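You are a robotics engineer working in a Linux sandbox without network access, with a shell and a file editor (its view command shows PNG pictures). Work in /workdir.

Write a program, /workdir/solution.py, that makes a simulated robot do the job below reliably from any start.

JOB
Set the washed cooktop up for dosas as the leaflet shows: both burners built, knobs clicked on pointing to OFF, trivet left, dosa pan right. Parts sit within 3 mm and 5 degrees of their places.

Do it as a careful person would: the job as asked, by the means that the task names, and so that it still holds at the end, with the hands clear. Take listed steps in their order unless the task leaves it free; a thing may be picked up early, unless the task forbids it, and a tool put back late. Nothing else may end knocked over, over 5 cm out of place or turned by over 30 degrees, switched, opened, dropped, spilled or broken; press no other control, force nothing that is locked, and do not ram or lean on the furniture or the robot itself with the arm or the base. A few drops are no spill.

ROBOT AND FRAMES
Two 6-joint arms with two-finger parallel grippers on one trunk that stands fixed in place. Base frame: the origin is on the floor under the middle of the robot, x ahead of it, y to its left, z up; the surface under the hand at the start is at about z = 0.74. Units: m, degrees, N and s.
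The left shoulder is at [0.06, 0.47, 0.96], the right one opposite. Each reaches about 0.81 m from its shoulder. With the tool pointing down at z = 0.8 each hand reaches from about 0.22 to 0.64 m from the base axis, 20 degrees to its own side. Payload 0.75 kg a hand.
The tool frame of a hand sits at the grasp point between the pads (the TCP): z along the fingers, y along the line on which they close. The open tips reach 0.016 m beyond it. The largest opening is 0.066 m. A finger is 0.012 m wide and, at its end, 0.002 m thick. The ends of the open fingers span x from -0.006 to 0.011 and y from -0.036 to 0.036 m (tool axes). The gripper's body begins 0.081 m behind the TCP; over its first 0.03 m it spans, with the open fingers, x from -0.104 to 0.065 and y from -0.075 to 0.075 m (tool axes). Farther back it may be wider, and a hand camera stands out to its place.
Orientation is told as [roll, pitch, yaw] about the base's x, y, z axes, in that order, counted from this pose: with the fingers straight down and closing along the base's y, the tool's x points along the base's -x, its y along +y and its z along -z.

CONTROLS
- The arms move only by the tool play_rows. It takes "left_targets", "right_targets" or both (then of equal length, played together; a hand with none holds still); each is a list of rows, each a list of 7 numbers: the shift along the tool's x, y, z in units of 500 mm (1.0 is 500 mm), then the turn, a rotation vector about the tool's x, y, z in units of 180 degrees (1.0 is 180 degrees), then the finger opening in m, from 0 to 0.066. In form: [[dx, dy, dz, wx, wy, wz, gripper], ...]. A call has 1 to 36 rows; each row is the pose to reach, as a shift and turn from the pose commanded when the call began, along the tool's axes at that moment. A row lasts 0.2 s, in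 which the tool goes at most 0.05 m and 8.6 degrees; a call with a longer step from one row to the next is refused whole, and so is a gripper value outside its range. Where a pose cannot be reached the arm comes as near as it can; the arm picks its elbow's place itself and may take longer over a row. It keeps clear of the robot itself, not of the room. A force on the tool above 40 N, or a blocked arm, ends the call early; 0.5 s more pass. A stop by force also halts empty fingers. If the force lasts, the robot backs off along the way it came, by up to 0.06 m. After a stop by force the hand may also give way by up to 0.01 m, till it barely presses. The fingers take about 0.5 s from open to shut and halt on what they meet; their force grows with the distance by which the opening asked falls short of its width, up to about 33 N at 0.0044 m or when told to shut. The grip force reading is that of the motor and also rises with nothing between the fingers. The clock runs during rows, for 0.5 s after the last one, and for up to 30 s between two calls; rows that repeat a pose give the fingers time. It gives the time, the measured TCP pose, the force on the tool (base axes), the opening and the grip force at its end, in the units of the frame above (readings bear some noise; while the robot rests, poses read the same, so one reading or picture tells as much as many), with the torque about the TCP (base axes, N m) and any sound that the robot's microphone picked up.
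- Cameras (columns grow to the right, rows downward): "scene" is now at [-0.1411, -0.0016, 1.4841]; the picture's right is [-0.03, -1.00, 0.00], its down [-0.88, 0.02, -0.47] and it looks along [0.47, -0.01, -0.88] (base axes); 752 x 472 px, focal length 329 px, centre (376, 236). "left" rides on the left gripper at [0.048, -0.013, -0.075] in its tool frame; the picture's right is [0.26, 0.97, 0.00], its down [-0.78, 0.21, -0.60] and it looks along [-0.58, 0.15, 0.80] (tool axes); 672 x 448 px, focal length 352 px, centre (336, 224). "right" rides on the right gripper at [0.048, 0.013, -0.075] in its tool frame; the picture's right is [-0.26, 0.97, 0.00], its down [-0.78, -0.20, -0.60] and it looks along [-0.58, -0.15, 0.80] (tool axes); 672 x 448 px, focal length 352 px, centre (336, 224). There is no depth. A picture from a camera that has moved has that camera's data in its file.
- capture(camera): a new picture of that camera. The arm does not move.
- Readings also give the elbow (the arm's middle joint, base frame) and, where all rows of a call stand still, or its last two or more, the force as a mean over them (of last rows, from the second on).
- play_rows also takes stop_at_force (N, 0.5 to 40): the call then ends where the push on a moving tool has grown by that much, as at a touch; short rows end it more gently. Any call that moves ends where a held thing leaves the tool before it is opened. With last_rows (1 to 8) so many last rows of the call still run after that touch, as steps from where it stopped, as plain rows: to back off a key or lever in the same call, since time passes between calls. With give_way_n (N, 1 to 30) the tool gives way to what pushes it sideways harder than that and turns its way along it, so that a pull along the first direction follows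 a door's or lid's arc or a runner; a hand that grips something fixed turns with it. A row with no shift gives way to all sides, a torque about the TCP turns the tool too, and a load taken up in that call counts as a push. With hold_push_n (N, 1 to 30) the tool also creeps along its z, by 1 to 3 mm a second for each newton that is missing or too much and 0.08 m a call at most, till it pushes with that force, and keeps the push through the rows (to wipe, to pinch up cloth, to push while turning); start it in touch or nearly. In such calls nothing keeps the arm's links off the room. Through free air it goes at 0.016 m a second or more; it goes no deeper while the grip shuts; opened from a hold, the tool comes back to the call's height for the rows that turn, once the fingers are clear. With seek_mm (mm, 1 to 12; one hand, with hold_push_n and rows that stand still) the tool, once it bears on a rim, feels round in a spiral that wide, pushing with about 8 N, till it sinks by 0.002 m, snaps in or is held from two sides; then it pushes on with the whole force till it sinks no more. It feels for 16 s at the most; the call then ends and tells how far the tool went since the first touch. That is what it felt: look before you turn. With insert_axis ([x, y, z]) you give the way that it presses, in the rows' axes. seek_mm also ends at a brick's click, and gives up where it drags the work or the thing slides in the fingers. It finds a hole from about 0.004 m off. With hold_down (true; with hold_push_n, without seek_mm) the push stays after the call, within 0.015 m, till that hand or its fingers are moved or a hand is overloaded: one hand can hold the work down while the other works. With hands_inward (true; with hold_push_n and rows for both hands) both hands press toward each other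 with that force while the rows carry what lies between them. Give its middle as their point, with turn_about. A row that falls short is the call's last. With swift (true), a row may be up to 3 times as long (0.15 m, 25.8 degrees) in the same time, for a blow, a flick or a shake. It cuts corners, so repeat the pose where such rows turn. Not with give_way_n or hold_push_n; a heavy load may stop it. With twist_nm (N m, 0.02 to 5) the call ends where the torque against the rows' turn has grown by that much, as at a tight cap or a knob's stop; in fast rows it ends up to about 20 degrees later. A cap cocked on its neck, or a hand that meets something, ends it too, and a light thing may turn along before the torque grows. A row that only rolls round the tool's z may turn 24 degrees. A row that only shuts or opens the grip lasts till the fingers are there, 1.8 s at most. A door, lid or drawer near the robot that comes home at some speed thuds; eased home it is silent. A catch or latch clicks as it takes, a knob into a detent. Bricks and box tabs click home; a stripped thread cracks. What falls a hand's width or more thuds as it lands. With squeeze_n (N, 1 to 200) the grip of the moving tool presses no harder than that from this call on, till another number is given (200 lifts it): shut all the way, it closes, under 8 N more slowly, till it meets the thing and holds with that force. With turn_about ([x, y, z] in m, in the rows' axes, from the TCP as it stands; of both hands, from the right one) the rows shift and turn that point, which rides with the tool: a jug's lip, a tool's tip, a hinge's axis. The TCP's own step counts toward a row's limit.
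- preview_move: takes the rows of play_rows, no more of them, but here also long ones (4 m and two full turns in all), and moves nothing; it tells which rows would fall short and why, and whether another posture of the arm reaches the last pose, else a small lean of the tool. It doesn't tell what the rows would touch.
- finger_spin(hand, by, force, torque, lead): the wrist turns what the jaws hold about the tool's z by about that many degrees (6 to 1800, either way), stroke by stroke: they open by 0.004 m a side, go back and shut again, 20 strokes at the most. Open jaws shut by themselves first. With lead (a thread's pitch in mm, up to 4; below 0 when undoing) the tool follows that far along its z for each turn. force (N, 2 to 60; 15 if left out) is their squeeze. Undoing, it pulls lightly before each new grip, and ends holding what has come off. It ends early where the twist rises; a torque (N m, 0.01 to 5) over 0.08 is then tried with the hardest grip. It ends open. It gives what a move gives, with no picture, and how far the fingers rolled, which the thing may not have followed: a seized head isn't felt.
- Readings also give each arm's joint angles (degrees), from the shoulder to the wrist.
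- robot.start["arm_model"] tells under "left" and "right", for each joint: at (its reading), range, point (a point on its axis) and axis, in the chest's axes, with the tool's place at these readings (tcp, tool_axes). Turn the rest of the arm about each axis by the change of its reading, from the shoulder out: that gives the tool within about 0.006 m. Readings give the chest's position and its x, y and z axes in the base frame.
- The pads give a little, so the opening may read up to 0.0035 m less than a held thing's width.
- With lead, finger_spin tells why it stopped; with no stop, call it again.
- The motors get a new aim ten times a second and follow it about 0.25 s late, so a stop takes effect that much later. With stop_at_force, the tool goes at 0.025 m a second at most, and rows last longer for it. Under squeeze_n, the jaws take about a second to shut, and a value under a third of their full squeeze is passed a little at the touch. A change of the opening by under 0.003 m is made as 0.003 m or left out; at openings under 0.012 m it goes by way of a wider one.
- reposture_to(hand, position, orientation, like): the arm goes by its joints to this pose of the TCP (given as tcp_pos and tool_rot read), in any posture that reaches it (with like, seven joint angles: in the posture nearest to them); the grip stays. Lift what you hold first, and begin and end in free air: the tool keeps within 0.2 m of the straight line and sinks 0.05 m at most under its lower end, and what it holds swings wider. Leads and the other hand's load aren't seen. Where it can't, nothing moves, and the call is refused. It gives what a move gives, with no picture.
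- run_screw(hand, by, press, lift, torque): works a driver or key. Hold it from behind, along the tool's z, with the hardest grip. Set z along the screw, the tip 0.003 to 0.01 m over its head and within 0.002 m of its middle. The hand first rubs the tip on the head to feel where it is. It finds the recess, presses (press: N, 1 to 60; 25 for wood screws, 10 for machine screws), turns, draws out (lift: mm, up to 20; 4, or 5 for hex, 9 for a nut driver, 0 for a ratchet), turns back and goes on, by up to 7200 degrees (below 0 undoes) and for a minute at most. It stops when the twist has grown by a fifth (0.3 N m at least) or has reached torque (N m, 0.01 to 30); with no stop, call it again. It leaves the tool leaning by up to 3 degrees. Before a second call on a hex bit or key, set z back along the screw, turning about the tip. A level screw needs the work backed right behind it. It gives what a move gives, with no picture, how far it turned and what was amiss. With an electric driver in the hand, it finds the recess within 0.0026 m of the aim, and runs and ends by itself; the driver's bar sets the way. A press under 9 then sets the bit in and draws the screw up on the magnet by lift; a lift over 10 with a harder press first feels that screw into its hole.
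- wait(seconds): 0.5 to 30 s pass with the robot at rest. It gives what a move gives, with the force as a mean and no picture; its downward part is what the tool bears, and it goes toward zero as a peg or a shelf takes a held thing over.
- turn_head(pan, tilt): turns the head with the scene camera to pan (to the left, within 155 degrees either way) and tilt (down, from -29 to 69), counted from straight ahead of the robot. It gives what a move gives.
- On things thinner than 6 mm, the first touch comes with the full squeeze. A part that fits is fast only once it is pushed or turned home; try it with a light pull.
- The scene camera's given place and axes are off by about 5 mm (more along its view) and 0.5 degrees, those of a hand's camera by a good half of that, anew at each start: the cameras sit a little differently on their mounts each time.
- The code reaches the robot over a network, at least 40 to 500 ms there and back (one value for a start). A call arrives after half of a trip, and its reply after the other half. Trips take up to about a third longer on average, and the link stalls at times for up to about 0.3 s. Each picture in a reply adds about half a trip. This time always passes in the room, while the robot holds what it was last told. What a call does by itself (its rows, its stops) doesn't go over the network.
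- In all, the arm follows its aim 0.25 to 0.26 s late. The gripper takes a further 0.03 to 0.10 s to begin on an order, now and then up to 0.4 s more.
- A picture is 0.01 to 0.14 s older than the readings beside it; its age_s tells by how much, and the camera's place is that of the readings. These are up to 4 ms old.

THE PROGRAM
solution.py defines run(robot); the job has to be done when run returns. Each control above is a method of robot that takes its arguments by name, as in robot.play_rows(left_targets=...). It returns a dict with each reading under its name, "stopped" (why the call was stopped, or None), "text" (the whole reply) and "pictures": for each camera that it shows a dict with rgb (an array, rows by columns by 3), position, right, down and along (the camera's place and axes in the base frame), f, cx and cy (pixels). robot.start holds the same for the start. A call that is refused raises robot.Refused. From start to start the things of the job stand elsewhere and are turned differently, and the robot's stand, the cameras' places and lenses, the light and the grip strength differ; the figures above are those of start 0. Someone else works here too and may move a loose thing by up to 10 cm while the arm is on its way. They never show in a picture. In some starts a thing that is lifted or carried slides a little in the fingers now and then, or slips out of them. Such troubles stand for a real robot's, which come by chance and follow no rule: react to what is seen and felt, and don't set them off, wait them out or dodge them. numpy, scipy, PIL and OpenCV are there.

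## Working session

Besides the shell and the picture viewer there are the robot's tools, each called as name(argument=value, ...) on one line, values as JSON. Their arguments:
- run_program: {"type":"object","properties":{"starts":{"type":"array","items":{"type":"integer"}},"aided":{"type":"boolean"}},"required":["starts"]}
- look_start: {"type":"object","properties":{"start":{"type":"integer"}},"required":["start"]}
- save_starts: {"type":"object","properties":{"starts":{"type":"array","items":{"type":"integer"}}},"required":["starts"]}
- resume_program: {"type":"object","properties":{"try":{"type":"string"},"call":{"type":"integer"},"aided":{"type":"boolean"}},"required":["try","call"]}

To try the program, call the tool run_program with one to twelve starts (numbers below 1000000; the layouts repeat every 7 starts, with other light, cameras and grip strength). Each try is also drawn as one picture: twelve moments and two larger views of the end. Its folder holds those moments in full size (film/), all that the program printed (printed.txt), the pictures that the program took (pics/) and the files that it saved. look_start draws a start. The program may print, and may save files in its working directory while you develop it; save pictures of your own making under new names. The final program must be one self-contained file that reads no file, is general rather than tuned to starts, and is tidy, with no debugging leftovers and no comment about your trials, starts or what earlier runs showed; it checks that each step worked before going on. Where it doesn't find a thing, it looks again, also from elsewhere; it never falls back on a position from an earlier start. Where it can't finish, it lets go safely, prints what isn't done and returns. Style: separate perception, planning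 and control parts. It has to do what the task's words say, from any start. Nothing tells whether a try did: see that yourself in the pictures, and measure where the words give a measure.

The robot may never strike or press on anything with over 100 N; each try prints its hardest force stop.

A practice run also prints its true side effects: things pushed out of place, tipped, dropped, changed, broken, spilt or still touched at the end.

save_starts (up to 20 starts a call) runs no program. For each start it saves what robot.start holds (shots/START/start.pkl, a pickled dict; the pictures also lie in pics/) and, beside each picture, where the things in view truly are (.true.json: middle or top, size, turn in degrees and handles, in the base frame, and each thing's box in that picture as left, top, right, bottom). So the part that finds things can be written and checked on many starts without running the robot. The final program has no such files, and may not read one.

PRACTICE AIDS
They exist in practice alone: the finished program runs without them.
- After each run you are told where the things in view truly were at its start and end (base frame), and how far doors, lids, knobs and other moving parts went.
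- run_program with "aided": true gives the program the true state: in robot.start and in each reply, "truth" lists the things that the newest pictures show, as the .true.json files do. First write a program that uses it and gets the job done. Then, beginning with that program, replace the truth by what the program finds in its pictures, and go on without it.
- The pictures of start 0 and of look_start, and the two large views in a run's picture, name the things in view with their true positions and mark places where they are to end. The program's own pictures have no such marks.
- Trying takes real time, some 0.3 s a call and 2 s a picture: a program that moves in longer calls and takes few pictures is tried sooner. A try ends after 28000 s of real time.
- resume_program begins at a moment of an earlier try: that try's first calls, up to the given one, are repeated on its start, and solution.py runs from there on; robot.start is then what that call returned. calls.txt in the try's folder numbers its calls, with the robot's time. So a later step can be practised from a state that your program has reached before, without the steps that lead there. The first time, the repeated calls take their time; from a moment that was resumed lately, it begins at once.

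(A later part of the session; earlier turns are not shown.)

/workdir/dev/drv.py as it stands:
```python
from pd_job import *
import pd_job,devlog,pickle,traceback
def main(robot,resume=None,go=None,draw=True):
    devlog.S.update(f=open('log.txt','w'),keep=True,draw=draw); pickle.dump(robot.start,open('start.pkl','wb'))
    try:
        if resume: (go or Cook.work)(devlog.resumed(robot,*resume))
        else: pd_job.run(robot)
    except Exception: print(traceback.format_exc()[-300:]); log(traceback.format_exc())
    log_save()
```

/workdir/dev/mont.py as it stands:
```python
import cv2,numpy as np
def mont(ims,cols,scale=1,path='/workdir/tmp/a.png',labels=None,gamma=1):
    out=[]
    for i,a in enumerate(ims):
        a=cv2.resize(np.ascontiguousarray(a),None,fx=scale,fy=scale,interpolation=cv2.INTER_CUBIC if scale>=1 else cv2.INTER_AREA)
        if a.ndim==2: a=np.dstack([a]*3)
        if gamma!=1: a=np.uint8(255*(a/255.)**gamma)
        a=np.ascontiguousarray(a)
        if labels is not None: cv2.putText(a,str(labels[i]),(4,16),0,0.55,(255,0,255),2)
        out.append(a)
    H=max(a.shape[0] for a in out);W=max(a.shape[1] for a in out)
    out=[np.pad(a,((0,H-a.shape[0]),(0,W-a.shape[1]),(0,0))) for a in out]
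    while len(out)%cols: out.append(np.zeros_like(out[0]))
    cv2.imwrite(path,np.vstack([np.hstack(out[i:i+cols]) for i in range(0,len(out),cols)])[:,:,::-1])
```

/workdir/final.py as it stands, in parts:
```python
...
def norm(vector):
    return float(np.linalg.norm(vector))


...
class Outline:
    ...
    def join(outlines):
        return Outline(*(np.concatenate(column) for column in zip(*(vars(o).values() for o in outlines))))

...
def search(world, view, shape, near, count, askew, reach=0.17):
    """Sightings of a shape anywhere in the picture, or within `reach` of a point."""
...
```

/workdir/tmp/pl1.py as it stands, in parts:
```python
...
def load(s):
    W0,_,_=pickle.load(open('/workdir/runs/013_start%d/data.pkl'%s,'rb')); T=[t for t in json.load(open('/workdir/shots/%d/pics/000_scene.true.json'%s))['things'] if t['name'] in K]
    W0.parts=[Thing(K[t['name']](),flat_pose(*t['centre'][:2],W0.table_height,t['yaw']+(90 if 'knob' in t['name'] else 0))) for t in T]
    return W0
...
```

```bash
cd /workdir; cat dev/p8_grips.py; grep -v "sighting\|short" runs/077_start58/log.txt | awk -F'[][ ]' '($2>=338 && $2<=394)' | grep -v "settle\| fit " | cut -c1-200; grep "TRUTH.*Tray\|MISFIT left drip" runs/077_start58/log.txt | head -24 | cut -c1-170
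```

```text
from p7_paths import *  #dev

# ======================================================================================
# Planning 2: which hand takes a part, how, and where it puts it.
# ======================================================================================

HALF_TIP = 0.0048
NEAR, FAR = 0.04, 0.12  # how far the hand stands back from a grip to look at the part


@dataclass
class Grip:
    """Tool poses in a part's frame: those it goes through in `taking` the part, the one it has while `holding` it,
    and those for `leaving` it, from the first touch on. It holds at the gap `width`; it comes and goes with `opening`."""
    taking: list
    holding: np.ndarray
    leaving: list
    width: float
    opening: float
    cost: float

    def turned(self, angle):
        spin = flat_pose(0, 0, 0, angle)
        return replace(self, taking=[spin @ tool for tool in self.taking], holding=spin @ self.holding,
                       leaving=[spin @ tool for tool in self.leaving])


def backed(tool, distance):
    return shifted(tool, -distance * tool[:3, 2])


def grips(point, heading, width, opening, tilts, lean=0.0, depth=0.0, cost=0.0):
    """Grips across `heading`, tilted about the closing line and leaning along it; lengths in mm.
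    The fingertips go `depth` past the point or, with no depth, down to its height."""
    found = []
    for tilt in tilts:
        for spin in (0, 180):
            axes = rot_z(heading) @ rot_x(lean) @ tool_facing(0, tilt, spin)
            tip = np.multiply(point, MM) + (depth * MM * axes[:, 2] if depth else HALF_TIP * abs(axes[2, 0]) * UP)
            tool = pose(tip - axes @ FINGERTIP, axes)
            found.append(Grip([tool], tool, [tool], width * MM, opening * MM, cost + (tilt / 25) ** 2))
    return found


def tray_grips(spin):
    """A tray's inner lip lies flat on the table. Rocking about the inner fingertip raises that side of the tray and
    works the lip up the pad. A tray hangs square to the fingers, so a hand that has to tilt to reach its place
    lands it on one edge and lets it swing flat between the fingers."""
    def raising(x, z, angle):
        return hinge(np.array([x, 0, z]) * MM, rot_y(-angle))

    def taking(tilt):
        tool = grips((68, 0, 0), 90, 43, 52, (tilt,))[spin].holding
        return [raising(46.5, 0, angle) @ tool for angle in np.linspace(0, 23, 7)]

    def leaving(tilt):
        lip, rim, edge = apply(landed, np.array([(46.5, 0, 2), (89.5, 0, 10.5), (0, -87 * np.sign(tilt), 9)]) * MM)
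        swings = [hinge(lip, turn(unit(rim - lip) * angle * DEG)) for angle in np.linspace(tilt, 0, 5 if tilt else 1)]
        creep = np.array([0, 0.11 * MM * tilt, 0])
        return [shifted(swings[0] @ landed @ holding, edge - apply(swing, edge) - creep) for swing in swings]

    holding = grips((66.5, 0, 7), 90, 43, 52, (0,), lean=-17, depth=11.2)[spin].holding @ pose((1.5 * MM, 0, 0))
    landed = raising(-88, 12, 3.5)
    takings = [(taking(tilt), (tilt / 7) ** 2) for tilt in (0, -5, 5, -10, 10)]
    leavings = [(leaving(tilt), (tilt / 20) ** 2) for tilt in range(-30, 31, 5)]
    return [Grip(take, holding, leave, 43 * MM, 52 * MM, first + last)
            for take, first in takings for leave, last in leavings]


def well_grips(tilt):
    """In a well there is room under a tray's lip, and the outer fingertip rests on the cooktop.
    The tray may swing square to the fingers, so it is lowered as if it were hinged on its low edge."""
    arc = [np.array([0, 87 * np.sign(tilt) * (math.cos(angle) - 1), 87 * abs(math.sin(angle)) + 1.5]) * MM
           for angle in np.linspace(tilt, 0, 5) * DEG]
    return [replace(grip, leaving=[shifted(grip.holding, step) for step in arc])
            for grip in grips((66.5, 0, 3.3), 90, 43, 52, (tilt,), lean=-17)]


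def cup_grips(tilts):
    return grips((0, 0, 55), 0, 57.4, 66, tilts, depth=10)


GRIPS = {
    Cup: cup_grips(range(0, 41, 5)),
    ToppledCup: [replace(grip, taking=[CUP_ON_ITS_SIDE @ flat_pose(0, 0, 0, roll) @ grip.holding],
                         cost=((tilt - 50) / 25) ** 2 + (roll / 15) ** 2)
                 for tilt in range(30, 86, 5) for grip in cup_grips([tilt]) for roll in range(-30, 31, 15)],
    Crown: grips((0, 0, 0.5), 0, 56.8, 66, range(0, 36, 5)),
    Knob: grips((0, 0, 20.5), 0, 12, 24, range(-24, 25, 8)) + [
        grip for heading in range(0, 180, 15) for grip in grips((0, 0, 2), heading, 42, 54, (-20, 0, 20), cost=6)],
    Tray: tray_grips(0) + tray_grips(1),
    Support: grips((71, 0, 24), 90, 53.5, 66, range(-30, 31, 6), depth=12),
    Trivet: [grip for point, heading in (((48.2, -7, 0.5), 90), ((-48.4, -6, 0.5), 90), ((0, 42.7, 0.5), 0),
                                         ((0, -42.8, 0.5), 0))
             for grip in grips(point, heading, 17, 29, range(-24, 25, 8))],
}
RESEATING = [grip for tilt in range(-40, 41, 5) for grip in well_grips(tilt)]
# The open fingers go down on either side of the cup, into the tray's hole, and push its lip to and fro.
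CENTRING = [replace(grip, taking=[grip.holding, shifted(grip.holding, (0.018, 0, 0))])
            for grip in grips((3, 0, -6.5), 0, 66, 66, range(0, 46, 5))]


def centring_stroke(tool, way):
    """How far the open fingers go this way until they touch the lip of a tray that sits in the frame's middle."""
    points = apply(tool, finger_points(OPEN, np.linspace(0, 0.3, 35)))
    points = points[points[:, 2] < max(Tray.LIP_TOP, points[:, 2].min() + MM)]
    aside = points @ np.cross(way, UP)
    return (np.sqrt(np.maximum(Tray.HOLE ** 2 - aside ** 2, 0)) - points @ way).min()


def room(relief, tool, opening):
    """How near the gripper comes to anything, but for its fingertips to what lies under them."""
    body, fingers = apply(tool, BODY), apply(tool, finger_points(opening))
    for berth in (0.0175, 0.0125, 0.0075, 0.005, 0.0025):
        if relief.above(body, berth).min() > berth and relief.above(fingers, berth).min() > -0.008:
            return berth
    return 0.0


def posture_cost(joints):
    """Prefers postures far from the joints' ends and with a bent elbow, which is the steadier."""
    margin = joint_margin(joints)
    return np.inf if margin < 1 else (max(12 - margin, 0) / 6) ** 2 + (max(58 - joints[ELBOW], 0) / 14) ** 2


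def stance_cost(hand, relief, tools, opening):
    """How awkward it is to come to the first of these tool poses and to leave from the last; infinite if impossible."""
    cost = posture_cost(hand.joints_for(tools[0]))
    if np.isfinite(cost):
        cost = (cost + posture_cost(hand.joints_for(shifted(tools[-1], 0.04 * UP)))) / 2
    if not np.isfinite(cost):
        return np.inf
    tools = [backed(tools[0], NEAR), backed(tools[0], NEAR / 2), *tools[:-2:3], *tools[-2:]]
    leg = leg_through(hand, tools)
    if leg is None or min(map(joint_margin, leg)) < 0:
        return np.inf
    least = min(room(relief, tool, opening) for tool in tools)
    return cost + (0.01 / least) ** 2 if least else np.inf


@dataclass
class Move:
    hand: Hand
    grip: Grip
    goal: np.ndarray
    cost: float


class Stances:
    """For a part's pose: the cheapest of its like turns for each hand and grip, as (cost, turn)."""

    def __init__(self, relief, shape, part_pose):
        self.relief, self.shape, self.pose, self.known = relief, shape, part_pose, {}
        self.eased = shifted(part_pose, way_out(relief, shape, part_pose))

    def cost(self, hand, grip, tools):
        placed = [*(self.pose @ tools), self.eased @ tools[-1]]
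        return stance_cost(hand, self.relief, placed, grip.opening)

    def best(self, hand, grip, taking):
        tools = grip.taking if taking else grip.leaving[::-1]
        key = (hand, np.array(tools).tobytes())
            self.known[key] = min((self.cost(hand, grip, flat_pose(0, 0, 0, angle) @ tools), angle)
                                  for angle in range(0, 360, self.shape.period or 10))


def best_move(hands, source, target):
    """The cheapest way to bring a part from one pose to another with a single grip."""
    best = Move(None, None, None, np.inf)
    for hand in hands:
        if max(norm(end.pose[:3, 3] - hand.linkage.shoulder) for end in (source, target)) > 0.85:
            continue
        for grip in GRIPS[type(source.shape)]:
            leaving, last_turn = target.best(hand, grip, taking=False)
            if grip.cost + leaving < best.cost:
                taking, first_turn = source.best(hand, grip, taking=True)
                if grip.cost + leaving + taking < best.cost:
                    goal = target.pose @ flat_pose(0, 0, 0, last_turn - first_turn)
                    best = Move(hand, grip.turned(first_turn), goal, grip.cost + leaving + taking)
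    return best


def plan_move(world, part, goal, stopovers, detour=6.0):
    """The next move toward the goal: straight there, or to a stopover for another grip or the other hand."""
    relief, hands, upright = Relief(world, [part]), world.hands.values(), part.shape.guises[0]
    source, target = Stances(relief, part.shape, part.pose), Stances(relief, upright, goal)
    best = best_move(hands, source, target)
    for stopover in stopovers if best.cost > detour + 4 else ():
        middle = Stances(relief, upright, stopover)
        first = best_move(hands, source, middle)
        if first.cost + detour < best.cost:
            cost = first.cost + detour + best_move(hands, middle, target).cost
            best = replace(first, cost=cost) if cost < best.cost else best
    return best if np.isfinite(best.cost) else None


def cheapest(moves):
    return min((move for move in moves if np.isfinite(move.cost)), key=lambda move: move.cost, default=None)


def plan_reseating(world, tray, goal):
    """The best hand and grip for lifting a tray out of its well. Off the middle, its rim drops into the well
    and catches there; on the opposite side it stands high enough to be gripped."""
    relief, off, moves = Relief(world, [tray]), (inverse(goal) @ tray.pose)[:3, 3] * [1, 1, 0], []
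    for hand, grip, angle in product(world.hands.values(), RESEATING, range(-180, 180, 10)):
        grip = grip.turned(math.atan2(off[1], off[0]) / DEG + angle)
        grip.taking = [shifted(grip.holding, off)]
        costs = [stance_cost(hand, relief, goal @ tools, grip.opening) for tools in (grip.taking, grip.leaving[::-1])]
        moves.append(Move(hand, grip, goal, grip.cost + sum(costs) + (angle / 40) ** 2))
    return cheapest(moves)


def plan_adjustment(world, part, goal):
    """The best hand and grip for shifting a part that already lies close to its goal."""
    kind = type(part.shape)
    stances = Stances(Relief(world, world.parts), part.shape, goal) if kind is Tray else Stances(
        Relief(world, [part]), part.shape, part.pose)
    turned = yaw_of(inverse(goal) @ part.pose)
    like, moves = turned - wrap(turned, kind.period) if kind.period else 0, []
    for hand, grip in product(world.hands.values(), CENTRING if kind is Tray else GRIPS[kind]):
        cost, angle = stances.best(hand, grip, taking=True)
        moves.append(Move(hand, grip.turned(angle), goal @ flat_pose(0, 0, 0, like), grip.cost + cost))
    return cheapest(moves)
[338 873s] MISFIT right pan support [ 1.75 -0.12  0.42] lean 0.159 yaw -0.614
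[338 873s] TRUTH left Support [ 636. -134.  850.] z [835. 866.] yaw -136 tilt 0 | est-true [-3.9  -3.61  2.53] dyaw -0.0743 lean 0.138
[338 873s] MISFIT right drip tray [1.62 0.78 1.11] lean 0.411 yaw 0
[338 873s] TRUTH left Tray [ 636. -134.  830.] z [823. 837.] yaw -35 tilt 0 | est-true [-3.61 -4.16  2.9 ] dyaw 0 lean 0.435
[338 873s] CHECKPOINT 338
[338 873s] ===== left pan support left  deliver tilt 30 30 w 53.5 cost 2.64 goal [  0.53 134.85   1.  ] -135
[343 889s] TRUTH before Support [396. 511. 755.] z [740. 771.] yaw -36 tilt 0 | est-true [ 0.44 -2.23  0.63] dyaw 0.0758 lean 0.182
[344 892s] at grip [ 1.48  1.17  0.52 -0.04 -0.09 -0.25] dz -1.19
[345 894s] gap 54 32.3
[345 894s] aside [ 0.  0. 12.]
[347 897s] gap 54 in hand [-1.17  0.14  2.04 -0.15  0.35 -0.17] [3.9, -0.1, -3.7]
[347 897s] INHAND lifted true [ 7.02 72.18  9.84] est [ 7.32 72.08  9.77]
[347 897s] TRUTH lifted Support [398. 510. 796.] z [779. 813.] yaw -36 tilt 0 | est-true [ 0.74 -2.32  0.54] dyaw 0.0897 lean 0.73
[350 908s] gap 54 in hand [-1.15  0.09  1.85 -0.23  0.28 -0.19] [-1.4, 1.4, -3.7]
[352 911s] INHAND hover true [ 5.86 75.32 11.38] est [ 7.38 72.05  9.73]
[352 911s] TRUTH hover Support [635. 136. 862.] z [846. 879.] yaw 135 tilt 1 | est-true [-3.39 -3.02  1.32] dyaw -0.588 lean 0.65
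[356 920s] laid [-0.3  0.5  2.5] [-0.24  0.37 -0.01]
[357 920s] INHAND down true [ 4.8  75.05 11.05] est [ 7.38 72.05  9.73]
[357 920s] TRUTH down Support [635. 134. 854.] z [837. 870.] yaw 135 tilt 0 | est-true [-3.72 -2.31  0.49] dyaw -0.289 lean 0.396
[361 932s] MISFIT left pan support [-1.02  0.51  0.15] lean 0.169 yaw 0.245
[361 932s] TRUTH left Support [635. 135. 850.] z [835. 866.] yaw 135 tilt 0 | est-true [-3.47 -3.82  2.23] dyaw -0.173 lean 0.177
[361 932s] MISFIT left drip tray [ 2.21 -0.48  0.69] lean 0.256 yaw 0
[361 932s] TRUTH left Tray [637. 134. 830.] z [823. 837.] yaw 61 tilt 0 | est-true [-2.26 -3.1   2.47] dyaw 0 lean 0.249
[361 932s] ===== left pan support left adjust adjust tilt 30 30 w 53.5 cost 2.27 goal [ -0.66 135.15   1.  ] -135
[366 946s] at grip [ 0.93 -0.24  2.   -0.05  0.2  -0.05] dz -2.19
[367 946s] TRUTH before Support [635. 135. 850.] z [835. 866.] yaw 135 tilt 0 | est-true [-3.53 -3.7   1.48] dyaw -0.332 lean 0.0325
[370 950s] gap 54 moved in hand [-0.63 -0.26  0.29 -0.04  0.16  0.02]
[370 950s] INHAND lifted true [ 7.38 71.35  9.69] est [ 7.8  72.04  9.6 ]
[370 950s] TRUTH lifted Support [636. 134. 855.] z [839. 870.] yaw 135 tilt 0 | est-true [-3.32 -2.92  1.34] dyaw -0.285 lean 0.254
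[372 955s] laid [-0.52  0.23  1.28] [-0.03  0.13 -0.04]
[373 955s] INHAND down true [ 7.3  71.61  9.88] est [ 7.8  72.04  9.6 ]
[373 955s] TRUTH down Support [635. 135. 851.] z [835. 867.] yaw 135 tilt 0 | est-true [-3.62 -2.99  1.47] dyaw -0.518 lean 0.195
[377 966s] MISFIT left pan support [-0.7   0.69  0.09] lean 0.104 yaw 0.0254
[377 966s] TRUTH left Support [635. 135. 850.] z [835. 866.] yaw 135 tilt 0 | est-true [-3.43 -3.53  2.08] dyaw -0.397 lean 0.118
[377 966s] MISFIT left drip tray [ 2.23 -0.51  0.6 ] lean 0.243 yaw 0
[377 966s] TRUTH left Tray [637. 134. 830.] z [823. 837.] yaw 61 tilt 0 | est-true [-2.26 -3.14  2.3 ] dyaw 0 lean 0.237
[377 966s] ===== left pan support left adjust adjust tilt 30 30 w 53.5 cost 2.25 goal [ -0.67 135.15   1.  ] -135
[382 980s] at grip [-1.43  0.3   0.47 -0.09 -0.22  0.01] dz 0.309
[383 980s] TRUTH before Support [635. 135. 850.] z [835. 866.] yaw 135 tilt 0 | est-true [-3.54 -3.2   1.73] dyaw -0.546 lean 0.0302
[386 984s] gap 53.2 moved in hand [-2.04 -6.78  4.63  0.09  2.54  4.  ]
[386 984s] INHAND lifted true [13.85 72.03  3.61] est [13.83 72.35  3.62]
[386 984s] TRUTH lifted Support [631. 139. 862.] z [842. 882.] yaw 139 tilt 2 | est-true [-3.3  -2.99  1.73] dyaw -0.409 lean 2.27
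[389 992s] laid [-0.14 -0.51  2.46] [-0.58  0.12  0.11]
[390 992s] INHAND down true [14.37 71.85  2.44] est [13.83 72.35  3.62]
[390 992s] TRUTH down Support [634. 135. 853.] z [834. 873.] yaw 136 tilt 2 | est-true [-2.5  -3.69  0.96] dyaw -1.37 lean 0.663
[394 1004s] MISFIT left pan support [-0.49  1.64  2.03] lean 1.23 yaw 0.622
[394 1004s] TRUTH left Support [634. 135. 853.] z [834. 871.] yaw 136 tilt 1 | est-true [-2.8  -3.05  1.01] dyaw -0.805 lean 1.22
[394 1004s] MISFIT left drip tray [-3.43  4.65  0.4 ] lean 0.569 yaw 0
[394 1004s] TRUTH left Tray [632. 139. 831.] z [823. 840.] yaw 65 tilt 1 | est-true [-2.84 -3.13  1.1 ] dyaw 0 lean 0.552
[394 1004s] ===== left pan support left adjust adjust tilt 30 30 w 53.5 cost 2.07 goal [  1.03 133.6    1.  ] -135
[79 235s] TRUTH before Tray [328. 260. 747.] z [740. 754.] yaw -88 tilt 0 | est-true [-0.02 -3.15  1.28] dyaw 0 lean 0.198
[86 253s] TRUTH lifted Tray [328. 254. 793.] z [775. 811.] yaw -88 tilt 6 | est-true [-0.03 -3.06  2.01] dyaw 0 lean 5.23
[91 266s] TRUTH hover Tray [629. 150. 889.] z [831. 946.] yaw 66 tilt 29 | est-true [-1.68 -3.48  1.17] dyaw 0 lean 29.5
[94 273s] TRUTH down Tray [633. 135. 844.] z [823. 866.] yaw 60 tilt 9 | est-true [-7.11 -1.89 -5.83] dyaw 0 lean 29.8
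[98 285s] MISFIT left drip tray [-2.08 -2.58  0.76] lean 0.733 yaw 0
[98 285s] TRUTH left Tray [633. 132. 830.] z [823. 837.] yaw 61 tilt 0 | est-true [-1.19 -4.43  2.44] dyaw 0 lean 0.742
[107 307s] TRUTH stroke Tray [632. 134. 830.] z [823. 837.] yaw 62 tilt 0 | est-true [-0.31 -6.51  2.72] dyaw 0 lean 0.748
[111 316s] TRUTH stroke Tray [636. 133. 830.] z [823. 838.] yaw 61 tilt 0 | est-true [-4.31 -5.51  2.72] dyaw 0 lean 0.748
[115 330s] MISFIT left drip tray [ 1.97 -1.19  0.91] lean 0.482 yaw 0
[115 330s] TRUTH left Tray [637. 134. 830.] z [823. 837.] yaw 61 tilt 0 | est-true [-1.17 -5.18  2.82] dyaw 0 lean 0.486
[124 352s] TRUTH stroke Tray [635. 134. 830.] z [823. 838.] yaw 61 tilt 0 | est-true [ 0.82 -5.18  3.01] dyaw 0 lean 0.487
[129 363s] TRUTH stroke Tray [637. 134. 830.] z [823. 837.] yaw 61 tilt 0 | est-true [-1.18 -5.18  3.01] dyaw 0 lean 0.487
[133 377s] MISFIT left drip tray [ 1.73 -0.46  0.87] lean 0.339 yaw 0
[133 377s] TRUTH left Tray [637. 134. 830.] z [823. 837.] yaw 61 tilt 0 | est-true [-1.41 -4.44  2.95] dyaw 0 lean 0.341
[138 390s] TRUTH before Tray [ 327. -429.  747.] z [740. 754.] yaw -85 tilt 0 | est-true [-4.99 -2.34  2.56] dyaw 0 lean 0.33
[145 408s] TRUTH lifted Tray [ 327. -431.  794.] z [774. 813.] yaw -85 tilt 6 | est-true [-4.2  -2.79  1.64] dyaw 0 lean 5.7
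[149 418s] TRUTH hover Tray [ 628. -152.  890.] z [830. 949.] yaw -43 tilt 29 | est-true [-3.02 -3.94  2.03] dyaw 0 lean 29.3
[152 425s] TRUTH down Tray [ 633. -138.  846.] z [817. 874.] yaw -35 tilt 10 | est-true [-8.75 -5.79 -7.82] dyaw 0 lean 30.1
[156 437s] TRUTH left Tray [ 633. -136.  830.] z [823. 838.] yaw -37 tilt 0 | est-true [-2.91 -3.73  2.92] dyaw 0 lean 0.276
[165 459s] TRUTH stroke Tray [ 633. -136.  830.] z [823. 837.] yaw -37 tilt 0 | est-true [-2.89 -3.83  2.95] dyaw 0 lean 0.278
[169 468s] TRUTH stroke Tray [ 639. -134.  830.] z [823. 837.] yaw -36 tilt 0 | est-true [-8.89 -5.83  2.95] dyaw 0 lean 0.278
[173 482s] TRUTH left Tray [ 639. -134.  830.] z [823. 837.] yaw -36 tilt 0 | est-true [-2.95 -4.1   2.98] dyaw 0 lean 0.282
[182 504s] TRUTH stroke Tray [ 636. -135.  830.] z [823. 837.] yaw -35 tilt 0 | est-true [ 0.06 -3.14  3.03] dyaw 0 lean 0.282
[186 513s] TRUTH stroke Tray [ 636. -135.  830.] z [823. 837.] yaw -35 tilt 0 | est-true [ 0.06 -3.14  3.03] dyaw 0 lean 0.282
```

```bash
cd /workdir; cat dev/shp.py; cat dev/devlog.py | head -120; grep -n "borne left" -A3 runs/077_start60/log.txt | head -8 | cut -c1-200; ls runs/077_start61/pics | tail -8
```

```text
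import sys,glob,pickle,numpy as np; sys.path.insert(0,'/workdir/dev')
from mont import mont
L=pickle.load(open(glob.glob('/workdir/runs/'+sys.argv[1]+'*')[0]+'/log.pkl','rb')); N=[int(a) for a in sys.argv[4:]]
mont([np.uint8(list(L[n-1][2]['pictures'].values())[0]['rgb']) for n in N],int(sys.argv[2]),float(sys.argv[3]),labels=N,gamma=.7)
import numpy as np, pickle, time, cv2, os
np.set_printoptions(suppress=True,linewidth=220,precision=2)
U6=np.r_[[.001]*3,[np.pi/180]*3]
S=dict(f=None,calls=[],n=0,t=0,fits=0,draw=False,stdout=False,keep=False,start=None)
def fmt(a): return '%.3g'%a if isinstance(a,(float,np.floating)) and abs(a)<100 else '%.0f'%a if isinstance(a,(float,np.floating)) else str(a)
def log(*a):
    s='[%d %.0fs] '%(S['n'],S['t'])+' '.join(map(fmt,a))
    if S['stdout']: print(s)
    if S['f']: S['f'].write(s+'\n'); S['f'].flush()
def log_call(name,k,r):
    S['n']+=1; S['t']=r.get('time_s',S['t'])
    if S['keep']: S['calls'].append((name,k,r))
    if 'truth' in r: S['truth']=r['truth']
    if r.get('stopped'): log('STOP',name,r['stopped'])
    for l in r.get('text','').split('\n'):
        if any(w in l.lower() for w in ('sound','heard','click','thud','short','microph')): log('  >',l[:200])
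def log_save():
    if S['keep']: pickle.dump(S['calls'],open('log.pkl','wb'))
    if 'obs' in S: pickle.dump(S['obs'],open('obs.pkl','wb'))
def log_fit(world,view,thing,expected,fit,mask,good):
    from p0_geometry import difference
    log('  fit',view.camera.name,thing.shape.name,'held' if thing.holder else '','OK' if good else 'BAD','sup',fit.support,'len',round(fit.length),'sur',fit.surprise,difference(expected,fit.pose)/U6,'sd',np.sqrt(np.diag(fit.covariance))/U6)
    if thing.shape.name=='dosa pan' and S['draw']: S.setdefault('obs',[]).append(dict(n=S['n'],rgb=view.picture.rgb,f=view.picture.focal,c=view.picture.centre,expected=expected,pose=fit.pose,mask=mask,eye=view.eye,cam=view.camera.name,truth=S.get('truth'),cook=world.cooktop.pose.copy()))
    if S['draw']:
        from viz import overlay
        t0=time.process_time()
        os.makedirs('fits',exist_ok=True); a=overlay(view.picture,[(thing.shape,fit.pose,mask)],1.5)
        cv2.imwrite('fits/%03d_%s%s.jpg'%(S['n'],thing.shape.name.replace(' ','_'),'' if good else '_BAD'),a[:,:,::-1])
NAMES={'Cup':'burner cup','ToppledCup':'burner cup','Tray':'washed drip tray','Crown':'brass burner crown','Support':'washed pan support','Trivet':'washed trivet','Pan':'washed dosa pan','Knob':'cooktop knob'}
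def log_truth(crew,part,label):
    if 'truth' not in S: return
    from p0_geometry import apply,yaw_of,lean_of,wrap
    P=part.pose
    if part.holder is not None: P=[a for a in crew.arms if a.hand is part.holder][0].tool@P
    kind=type(part.shape).__name__; c=apply(P,(0,0,part.shape.height/2))
    T=[t for t in S['truth'] if t['name']==NAMES[kind]]
    if not T: return log('TRUTH',label,'not in view')
    t=min(T,key=lambda t:np.linalg.norm(c-t['centre'])); yaw=t['yaw']+(90 if kind=='Knob' else 0)
    if 'off' in S and part.holder is not None:
        from p0_geometry import inverse
        T=inverse(P@inverse(part.pose)); log('INHAND',label,'true',apply(T,np.array(t['centre'])+S['off'])*1000,'est',apply(T,c)*1000)
    if label=='before': S['off']=c-t['centre']
    log('TRUTH',label,kind,np.array(t['centre'])*1000,'z',np.array(t['foot_top_z'])*1000,'yaw',yaw,'tilt',t['tilt'],'| est-true',(c-t['centre'])*1000,'dyaw',wrap(yaw_of(P)-yaw,part.shape.period) if part.shape.period else 0,'lean',lean_of(P))

def checkpoint(crew):
    if not S['keep']: return
    r=crew.link.robot; crew.link.robot=None; rd=crew.link.readings; crew.link.readings={k:v for k,v in rd.items() if k!='pictures'}
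    pickle.dump((S['n'],crew),open('state_%03d.pkl'%S['n'],'wb')); crew.link.robot=r; crew.link.readings=rd; log('CHECKPOINT',S['n'])
def resumed(robot,run,n):
    import glob
    S['n'],crew=pickle.load(open(glob.glob('/workdir/runs/'+run+'*')[0]+'/state_%03d.pkl'%n,'rb')); crew.link.robot=robot; return crew

def log_misfit(c,place):
    from p0_geometry import inverse,yaw_of,lean_of,wrap
    m=inverse(c.world.cooktop.pose@place.seat)@place.part.pose; p=place.kind.period
    log('MISFIT',place.name,m[:3,3]*1000,'lean',lean_of(m),'yaw',wrap(yaw_of(m),p) if p else 0); log_truth(c,place.part,'left')
763:[419 1162s]   borne left 5 [-1.6  -1.84  1.28] [ 0.37 -0.81 -0.89] [6.5, -9.3, -3.1] [ 56.  25.  64.  42.  65. -70.] [-0.02 -0.11  0.21 -0.32 -0.27 -0.16]
764-[419 1162s]   borne right 4.7 [ 4.06 -1.16  4.48] [-1.13  0.01 -0.45] [1.8, -1.7, -4.2] [ 12. -17. 125.  33.  56.  73.] [ 0.14 -0.05  0.01  0.08  0.34  0.5 ]
765-[419 1162s] TRUTH by hands Pan [ 316. -164. 1012.] z [ 876. 1148.] yaw -78 tilt 65 | est-true [2.23 3.74 3.72] dyaw 3.03 lean 63.3
766-[420 1162s]   fit left dosa pan  OK sup 0.774 len 103 sur 2.02 [-0.67 -0.93 -0.78 -2.58 -0.94  0.03] sd [1.37 0.58 0.56 0.15 0.19 0.21]
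--
770:[422 1177s]   borne left 4.7 [ 6.88  6.04 -3.33] [ 0.28  0.57 -0.47] [3.5, -2.4, -8.7] [ 51.  52.  50. -26.  29. -62.] [ 0.3  -0.19  0.27 -0.35 -0.28 -0.15]
771-[422 1177s]   borne right 4.5 [-0.6   1.84  2.53] [-0.85  0.42 -0.17] [4.3, -0.5, -7.1] [  5.  48.  79. 123.  50. -46.] [ 0.12 -0.08  0.05  0.   -0.12  0.57]
772-[422 1177s] TRUTH by hands Pan [ 641. -135.  905.] z [883. 927.] yaw -67 tilt 2 | est-true [-2.5   6.31  5.25] dyaw 0.457 lean 1.46
462_left.json
462_left.png
465_left.json
465_left.png
473_left.json
473_left.png
486_right.json
486_right.png
```

```bash
cd /workdir; python3 - <<E
import sys,glob,pickle,numpy as np; sys.path.insert(0,'/workdir/dev')
from mont import mont
ims=[];lab=[]
for run,N in (('077_start61',(415,423)),('077_start60',(420,)),('077_start62',None),('077_start68',None),('077_start65',None)):
    L=pickle.load(open('runs/'+run+'/log.pkl','rb'))
    if N is None:
        import re
        t=open('runs/'+run+'/log.txt').read(); N=[int(re.search(r'\[(\d+) \d+s\] TRUTH by left',t).group(1))]
    for n in N: ims.append(np.uint8(list(L[n-1][2]['pictures'].values())[0]['rgb'])); lab.append(run[-2:]+' '+str(n))
mont(ims,3,0.62,labels=lab,gamma=.55)
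E
for d in runs/07[237]_*; do echo "$(basename $d) $(grep -h 'TRUTH by hands' $d/log.txt | head -1 | sed 's/.*Pan//; s/z \[.*\] yaw/yaw/')  $(grep -h 'borne left' $d/log.txt | head -1| awk '{print $5}')"; done
```

```text
072_start37  [ 321. -158. 1011.] yaw -77 tilt 66 | est-true [ 0.8  -1.01  3.79] dyaw 1.99 lean 62.9  4.7
072_start38  [ 299. -161. 1010.] yaw -79 tilt 63 | est-true [-2.11 -5.67  1.46] dyaw 4.4 lean 62.6  5
072_start39  [ 317. -161. 1012.] yaw -79 tilt 66 | est-true [3.96 3.18 2.97] dyaw 2.54 lean 63.7  5
072_start40  [ 297. -158. 1019.] yaw -79 tilt 66 | est-true [ 3.49 -0.79 -1.44] dyaw 2.17 lean 63.9  4.4
072_start41  [ 294. -162. 1012.] yaw -78 tilt 65 | est-true [1.16 1.61 2.26] dyaw 2.88 lean 62.6  4.8
072_start42  [ 288. -161. 1012.] yaw -78 tilt 65 | est-true [9.78 1.17 1.29] dyaw 3.26 lean 62.5  4.8
072_start43  [ 296. -161. 1010.] yaw -77 tilt 66 | est-true [-0.22  0.86  3.87] dyaw 0.904 lean 62.7  4.6
072_start44  [ 311. -163. 1015.] yaw -76 tilt 68 | est-true [-0.2   0.97  3.65] dyaw 3.03 lean 66.1  4.6
073_start45   
073_start46  [ 314. -162. 1003.] yaw -77 tilt 67 | est-true [2.14 2.54 7.18] dyaw 1.33 lean 62.1  4.5
073_start47  [ 299. -152. 1012.] yaw -76 tilt 67 | est-true [3.72 1.02 3.4 ] dyaw 0.488 lean 62.7  4.3
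073_start48  [ 296. -161. 1012.] yaw -78 tilt 66 | est-true [0.6  3.74 2.37] dyaw 2.64 lean 63  4.8
073_start49  [ 287. -160. 1013.] yaw -78 tilt 65 | est-true [12.33  1.83  2.94] dyaw 3.28 lean 62.9  4.7
073_start50   
073_start51  [ 321. -161. 1010.] yaw -78 tilt 65 | est-true [ 2.02 -0.42  3.54] dyaw 2.76 lean 63  4.6
073_start52  [ 292. -161. 1013.] yaw -78 tilt 66 | est-true [0.1  0.61 2.76] dyaw 3.18 lean 63.8  4.7
073_start53  [ 320. -160. 1011.] yaw -79 tilt 66 | est-true [2.04 3.6  4.98] dyaw 2.78 lean 62.8  4.8
073_start54  [ 291. -161. 1011.] yaw -79 tilt 64 | est-true [ 1.26 -2.04  2.78] dyaw 4.41 lean 62.7  4.8
073_start55  [ 292. -162. 1011.] yaw -78 tilt 66 | est-true [2.76 4.07 3.62] dyaw 2.67 lean 63.1  4.4
073_start56   
077_start57  [ 287. -161. 1014.] yaw -76 tilt 68 | est-true [0.24 0.5  3.19] dyaw 3.49 lean 66  4.6
077_start58   
077_start59  [ 294. -160. 1010.] yaw -78 tilt 66 | est-true [0.73 1.64 3.84] dyaw 2.7 lean 62.8  4.6
077_start60  [ 316. -164. 1012.] yaw -78 tilt 65 | est-true [2.23 3.74 3.72] dyaw 3.03 lean 63.3  5
077_start61  [ 301. -154.  981.] yaw -82 tilt 69 | est-true [ 2.77  1.67 33.11] dyaw 3.47 lean 63.8  7
077_start62  [ 289. -161. 1020.] yaw -78 tilt 69 | est-true [0.51 6.17 0.82] dyaw 4.22 lean 68.1  5
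077_start63  [ 284. -163. 1012.] yaw -77 tilt 66 | est-true [11.74  0.72  2.99] dyaw 2.96 lean 62.6  4.3
077_start64  [ 294. -159. 1012.] yaw -78 tilt 65 | est-true [-1.25 -0.73  3.47] dyaw 2.78 lean 63.6  4.8
077_start65  [ 323. -159. 1012.] yaw -79 tilt 67 | est-true [-0.23  4.68  1.78] dyaw 1.43 lean 63.2  5.3
077_start66  [ 296. -160. 1012.] yaw -79 tilt 67 | est-true [2.4  5.12 1.36] dyaw 2.78 lean 63.6  5.1
077_start67  [ 314. -162. 1011.] yaw -77 tilt 66 | est-true [3.36 2.81 4.26] dyaw 2.38 lean 62.8  4.4
077_start68  [ 294. -156. 1012.] yaw -77 tilt 65 | est-true [2.92 1.4  2.23] dyaw 1.69 lean 62.4  4.4
```

View /workdir/tmp/a.png

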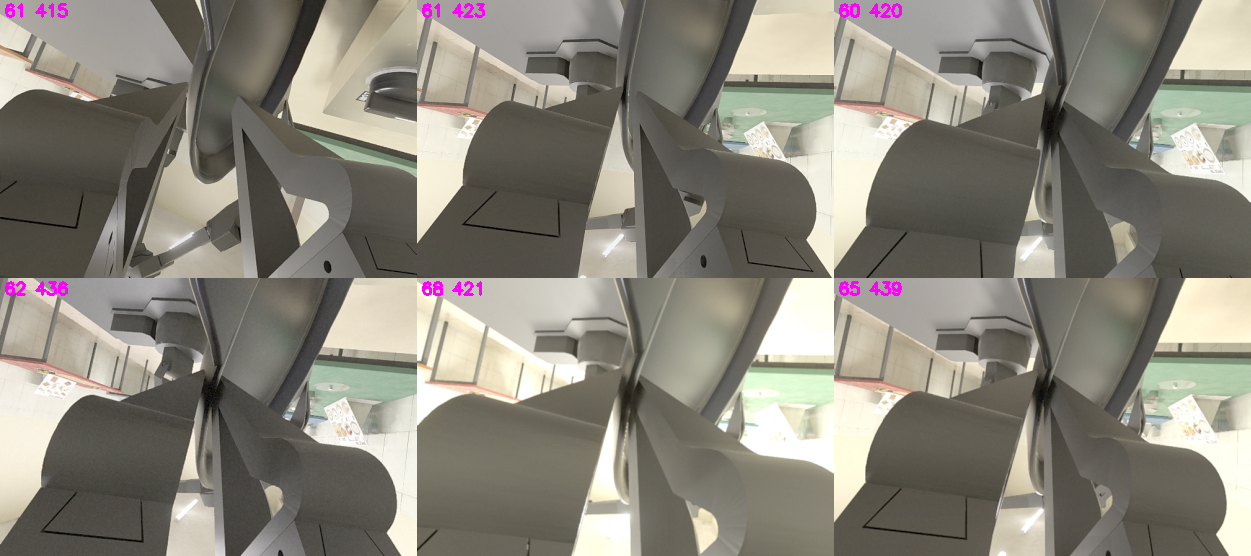

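```bash
cd /workdir; cat tmp/slips.py | head -30; echo; for f in $(grep -l "left the tool" runs/0[5-7]*/log.txt); do awk -v f=$(basename $(dirname $f)) '/=====/{last=$4" "$5" "$6" "$7" "$8; ph="start"} /TRUTH (before|lifted|hover|down|weight|by)/{ph=$4} / aside /{ph="lifting"} /STOP.*left the tool/{print f, $1, last, "|", ph, $8}' $f; done | head -60; ls runs | awk -F_ '$1>=50' | wc -l
```

```text
import sys,re,glob,numpy as np
np.set_printoptions(suppress=True,precision=1,linewidth=200)
vec=lambda s:np.array([float(x) for x in s.split()])
for pat in sys.argv[1:]:
  for d in sorted(glob.glob('/workdir/runs/'+pat+'*')):
    L=open(d+'/log.txt').read().split('\n'); first=None
    for i,l in enumerate(L):
        m=re.search(r'INHAND (lifted|hover) true \[([^\]]*)\] est \[([^\]]*)\]',l)
        if m and m[1]=='lifted': first=(vec(m[2]),vec(m[3]))
        elif m and first:
            dt,de=vec(m[2])-first[0],vec(m[3])-first[1]
            if max(np.abs(dt).max(),np.abs(de).max())>2.5: print(d[-10:],l[1:4],L[i+1].split()[4],'true moved',dt,'est moved',de)

050_start2 [506  |  18
051_start2 [513  |  9
064_start26 [247 left burner crown left tilt | lifting 8
064_start26 [307 left knob right tilt 20 | lifting 9
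064_start27 [42 left burner cup left tilt | lifting 9
066_start31 [133 right drip tray right tilt | lifted 9
066_start31 [152 right drip tray right tilt | lifted 7
073_start46 [192 right burner crown right tilt | lifting 10
073_start47 [43 left burner cup left tilt | lifted 6
073_start49 [336 left trivet right tilt 8 | lifting 8
075_start1 [133 left drip tray left tilt | lifting 10
075_start3 [143 left drip tray left tilt | hover 21
076_start0 [126 left drip tray left adjust | start 8
076_start0 [137 left drip tray left adjust | start 9
077_start61 [424 left trivet left deliver tilt | by 29
077_start63 [400 left trivet left deliver tilt | lifting 8
077_start63 [415 left trivet left deliver tilt | lifting 9
077_start65 [40 left burner cup left deliver | lifted 8
97
```

```bash
cd /workdir; python3 - <<E
import glob,re,numpy as np
rows=[]
for d in sorted(glob.glob('runs/0[67]*')):
    try: t=open(d+'/log.txt').read().split('\n')
    except: continue
    part=None; prev=None
    for l in t:
        if '=====' in l: part=' '.join(l.split()[3:6]); prev=None
        m=re.search(r'INHAND (\w+) true \[([^\]]*)\] est \[([^\]]*)\]',l)
        if m:
            tr=np.array(m.group(2).split(),float); es=np.array(m.group(3).split(),float)
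            if m.group(1)=='lifted': prev=tr
            elif m.group(1)=='hover' and prev is not None:
                dd=np.linalg.norm(tr-prev)
                rows.append((dd,d[5:],part,'carry'))
        m=re.search(r'gap \S+ (moved )?in hand \[([^\]]*)\]',l)
        if m and prev is None and part:
            v=np.array(m.group(2).split(),float)
            rows.append((np.linalg.norm(v[:3]),d[5:],part,'lift'))
for ph in ('lift','carry'):
    R=[r for r in rows if r[3]==ph and 'tray' not in r[2]]
    print(ph,len(R),[ '%.0f %s %s'%r[:3] for r in sorted(R,reverse=True)[:14]])
E
```

```text
lift 664 ['8 077_start58 left pan support', '7 072_start38 right pan support', '6 072_start37 left pan support', '6 077_start59 right pan support', '5 066_start21 right pan support', '5 066_start21 right burner cup', '5 064_start27 right knob right', '5 063_start14 right pan support', '5 063_start18 left burner cup', '5 072_start42 right pan support', '5 064_start25 right burner cup', '5 072_start38 left knob left', '5 066_start33 right pan support', '5 073_start52 left burner cup']
carry 631 ['10 075_start1 right burner cup', '7 077_start63 left trivet right', '7 066_start30 left burner cup', '7 070_start6 right burner cup', '7 064_start25 left burner cup', '7 072_start44 right pan support', '6 077_start63 left trivet right', '6 064_start26 left pan support', '6 070_start6 left burner cup', '6 077_start57 right pan support', '6 066_start35 left pan support', '6 064_start26 left burner cup', '6 063_start15 left pan support', '6 064_start27 right pan support']
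```

```bash
cd /workdir; cat dev/pa_looks.py; cat tmp/t_off.py
```

```text
from p9_arm import *  #dev

# ======================================================================================
# Control 2: looking.
# ======================================================================================


class Crew:
    """Both arms and the cameras, working on one picture of the world."""
    HEAD_TILT = 52
    # Poses over the cooktop for calibrating a hand: x, y toward its own side, z, tilt, spin.
    CALIBRATION = ((-0.13, 0.165, 0.10, 5, -100), (-0.13, 0.165, 0.10, 5, -15), (-0.15, 0.0, 0.12, 25, 0),
                   (-0.13, 0.165, 0.10, 5, 75), (-0.12, 0.02, 0.13, 32, 155), (-0.02, 0.135, 0.13, 35, 155))
    SURVEY = ((0.3, 0), (0.3, -0.24), (0.3, 0.24), (0.32, -0.48), (0.32, 0.48), (0.63, 0.42), (0.63, -0.42),
              (0.25, 0.1), (0.25, -0.1), (0.55, 0.1), (0.55, -0.2), (0.45, -0.62), (0.45, 0.6))

    def __init__(self, robot, shapes):
        self.link = Link(robot)
        self.world = World(robot.start, shapes)
        self.arms = [Arm(self.link, hand) for hand in self.world.hands.values()]
        self.seated, self.clicked, self.last_seen = set(), set(), {}

    def arm_of(self, hand):
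        return next(arm for arm in self.arms if arm.hand is hand)

    def rest_pose(self, arm):
        return pose((0.28, 0.52 * arm.hand.side, 1.08), tool_facing(0, 0, 0))

    def travel(self, arm, target, carried=None, without=(), pace=FAST):
        for other in self.arms:
            if other is not arm:
                self.park(other)
        self.take_route(arm, target, carried, without, pace)

    def take_route(self, arm, target, carried=None, without=(), pace=FAST):
        legs = route(arm.hand, Relief(self.world, without), arm.tool, target, carried)
        if legs is None:
            raise Setback("there is no clear way")
        arm.follow(legs, pace)

    def park(self, arm):
        if norm(arm.tool[:3, 3] - self.rest_pose(arm)[:3, 3]) > 0.06:
            self.take_route(arm, self.rest_pose(arm))

    def snap(self, arm):
        return self.world.view(self.link.capture(arm.name), arm.hand, arm.gap)

    def overview(self):
        for arm in self.arms:
            self.park(arm)
        return self.world.view(self.link.capture("scene"), self.world.head)

    def find_cooktop(self):
        for arm in self.arms:
            arm.reposture(self.rest_pose(arm))
        for tilt in (self.HEAD_TILT, self.HEAD_TILT - 8, self.HEAD_TILT + 8):
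            self.link.call("turn_head", pan=0, tilt=tilt)
            view = self.world.view(self.link.capture("scene"), self.world.head)
            self.world.put(self.world.cooktop, flat_pose(0.61, -0.03, 0.835), spread((40, 40, 3), (0.05, 0.05, 3)))
            if self.world.observe(view, self.world.cooktop):
                return view
        raise Setback("the cooktop is not in sight")

    def calibrate(self, arm):
        """Finds the camera's seat and the joints' offsets from several looks at the cooktop."""
        hand, pictures = arm.hand, []
        for x, y, z, tilt, spin in self.CALIBRATION:
            point = apply(self.world.cooktop.pose, (x, y * hand.side, z))
            tool = pose(point, tool_facing(heading_to(hand, point), tilt, spin * hand.side))
            if joint_margin(hand.joints_for(tool)) > 0:
                self.travel(arm, tool)
                pictures.append(self.link.capture(arm.name))
        if len(pictures) < 3 or not hand.find_mount(pictures, arm.gap):
            raise Setback("a hand camera can't be calibrated")
        world = self.world
        pictures.sort(key=lambda picture: -world.match(world.view(picture, hand, arm.gap), world.cooktop))
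        fits = [world.observe(world.view(picture, hand, arm.gap), world.cooktop, 1.3) for picture in pictures]
        log("calibrated", arm.name, hand.errors[:8], self.world.cooktop.pose[:3, 3] / MM)  #dev
        if sum(fit is not None for fit in fits) < 3:
            raise Setback("an arm can't be calibrated")

    def get_bearings(self, arm):
        """A new view, with the cooktop and the burners' cups taken in."""
        view = self.snap(arm)
        self.world.observe(view, self.world.cooktop)
        for part in self.seated:
            if type(part.shape) in (Cup, Crown) and self.world.share_in_sight(view, part) > 0.5:
                self.world.observe(view, part)
        return view

    def inspect(self, point, distance=0.32, elevation=80, heading=None):
        """A view of a point through the hand camera that gets there best."""
        relief = Relief(self.world)
        arms = sorted(self.arms, key=lambda arm: norm(arm.hand.linkage.shoulder - point))
        for arm, farther in product(arms, (0, 0.05, 0.1)):
            for tool in viewpoints(arm.hand, relief, point, distance + farther, elevation, heading)[:3]:
                if route(arm.hand, relief, arm.tool, tool) is not None:
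                    arm.opening = OPEN
                    self.travel(arm, tool)
                    return self.get_bearings(arm)
        raise Setback("a place can't be looked at")

    def spot(self, view, part):
        """Finds a part where it is expected, or close by."""
        if self.world.observe(view, part):
            return True
        wider = slack(part.pose, (6, 2, 5), (1.5, 7, 1.5)) if part.holder else leeway(part.shape, (9, 9, 1), 1, 7)
        self.world.loosen(part, wider)
        if self.world.observe(view, part, strictness=1.1):
            log("WIDER", part.shape.name, 0); log_truth(self, part, "wider")  #dev
            return True
        self.world.loosen(part, -wider)
        return False

    def verify(self, part):
        """Looks down on a part that has been let go. If it isn't there, it may have come to rest askew."""
        top = apply(part.pose, part.shape.height * UP)
        views = []
        for distance, elevation in ((0.14 + part.shape.radius, 90), (0.3, 70)):
            views.append(self.inspect(top, distance, elevation))
            if self.world.observe(views[-1], part):
                return views[-1]
        self.world.loosen(part, leeway(part.shape, (10, 10, 0), 1, 10) + part.shape.askew)
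        if not all([self.world.observe(view, part) for view in views]):
            self.miss(part, fallen=True)
            raise Setback(f"the {part.shape.name} is not where it was put")
        return views[0]

    def review(self, view):
        """Follows the loose parts that lie in plain sight; those that aren't there count as missing."""
        for part in self.world.parts:
            if part.pose is not None and part.holder is None and part not in self.seated:
                if self.world.share_in_sight(view, part) > 0.7 and not self.spot(view, part):
                    self.miss(part)

    def miss(self, part, fallen=False):
        log("MISSING", part.shape.name, part.pose[:3, 3] / MM)  #dev
        self.last_seen[part], part.pose, part.holder = part.pose[:3, 3], None, None
        part.fallen |= fallen

    def survey(self, parts):
        """Looks for those of the parts that are missing: where they were last seen, from the head, and then
        all over the table."""
        world = self.world

        def missing():
            return [part for part in parts if part.pose is None]

        for part, heading in product(missing(), (None, 90, -90)):
            if part.pose is None and part in self.last_seen:
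                point = np.r_[self.last_seen[part][:2], floors(world, self.last_seen[part][None])]
                with suppress(Setback):
                    discover(world, self.inspect(point, elevation=65 if heading else 80, heading=heading), point)
        if missing():
            discover(world, self.overview())
        for x, y in self.SURVEY:
            if missing():
                with suppress(Setback):
                    view = self.inspect(np.array([x, y, world.table_height]))
                    self.review(view)
                    discover(world, view)
        for part in missing():
            part.fallen = True
import sys; sys.path.insert(0,'/workdir/dev')
from drv import *
def go(robot):
    c=Cook(robot); c.set_up(); rng=np.random.default_rng(int(abs(robot.start['left_tcp_pos'][0])*1e4)+1); c.TRIES=7
    for place in c.places[:2]: c.fill(place)
    for place in c.places[2:4]:
        try:
            part=place.part=c.choose(place); goal=c.aim_for(place)
            m=plan_move(c.world,part,goal,[]); arm=c.arm_of(m.hand)
            d=rng.choice([0.008,0.01,0.015,0.025,0.045,0.08]); a=rng.uniform(-180,180) if d<0.03 else rng.uniform(110,250)
            seat=inverse(c.world.cooktop.pose)@shifted(m.goal,d*rot_z(a)[:,0]+min(d/4,0.011)*UP)
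            c.deliver(arm,part,seat,m.grip); n=devlog.S['n']
            c.fill(place); print(place.name,d,round(a),'ok after',devlog.S['n']-n,'calls')
        except (Setback,Impasse,AttributeError) as e: print(place.name,d,a,e); c.let_go_of_all()
    c.clear_hands()
def run(robot):
    pd_job.run=go; main(robot,draw=False)
```

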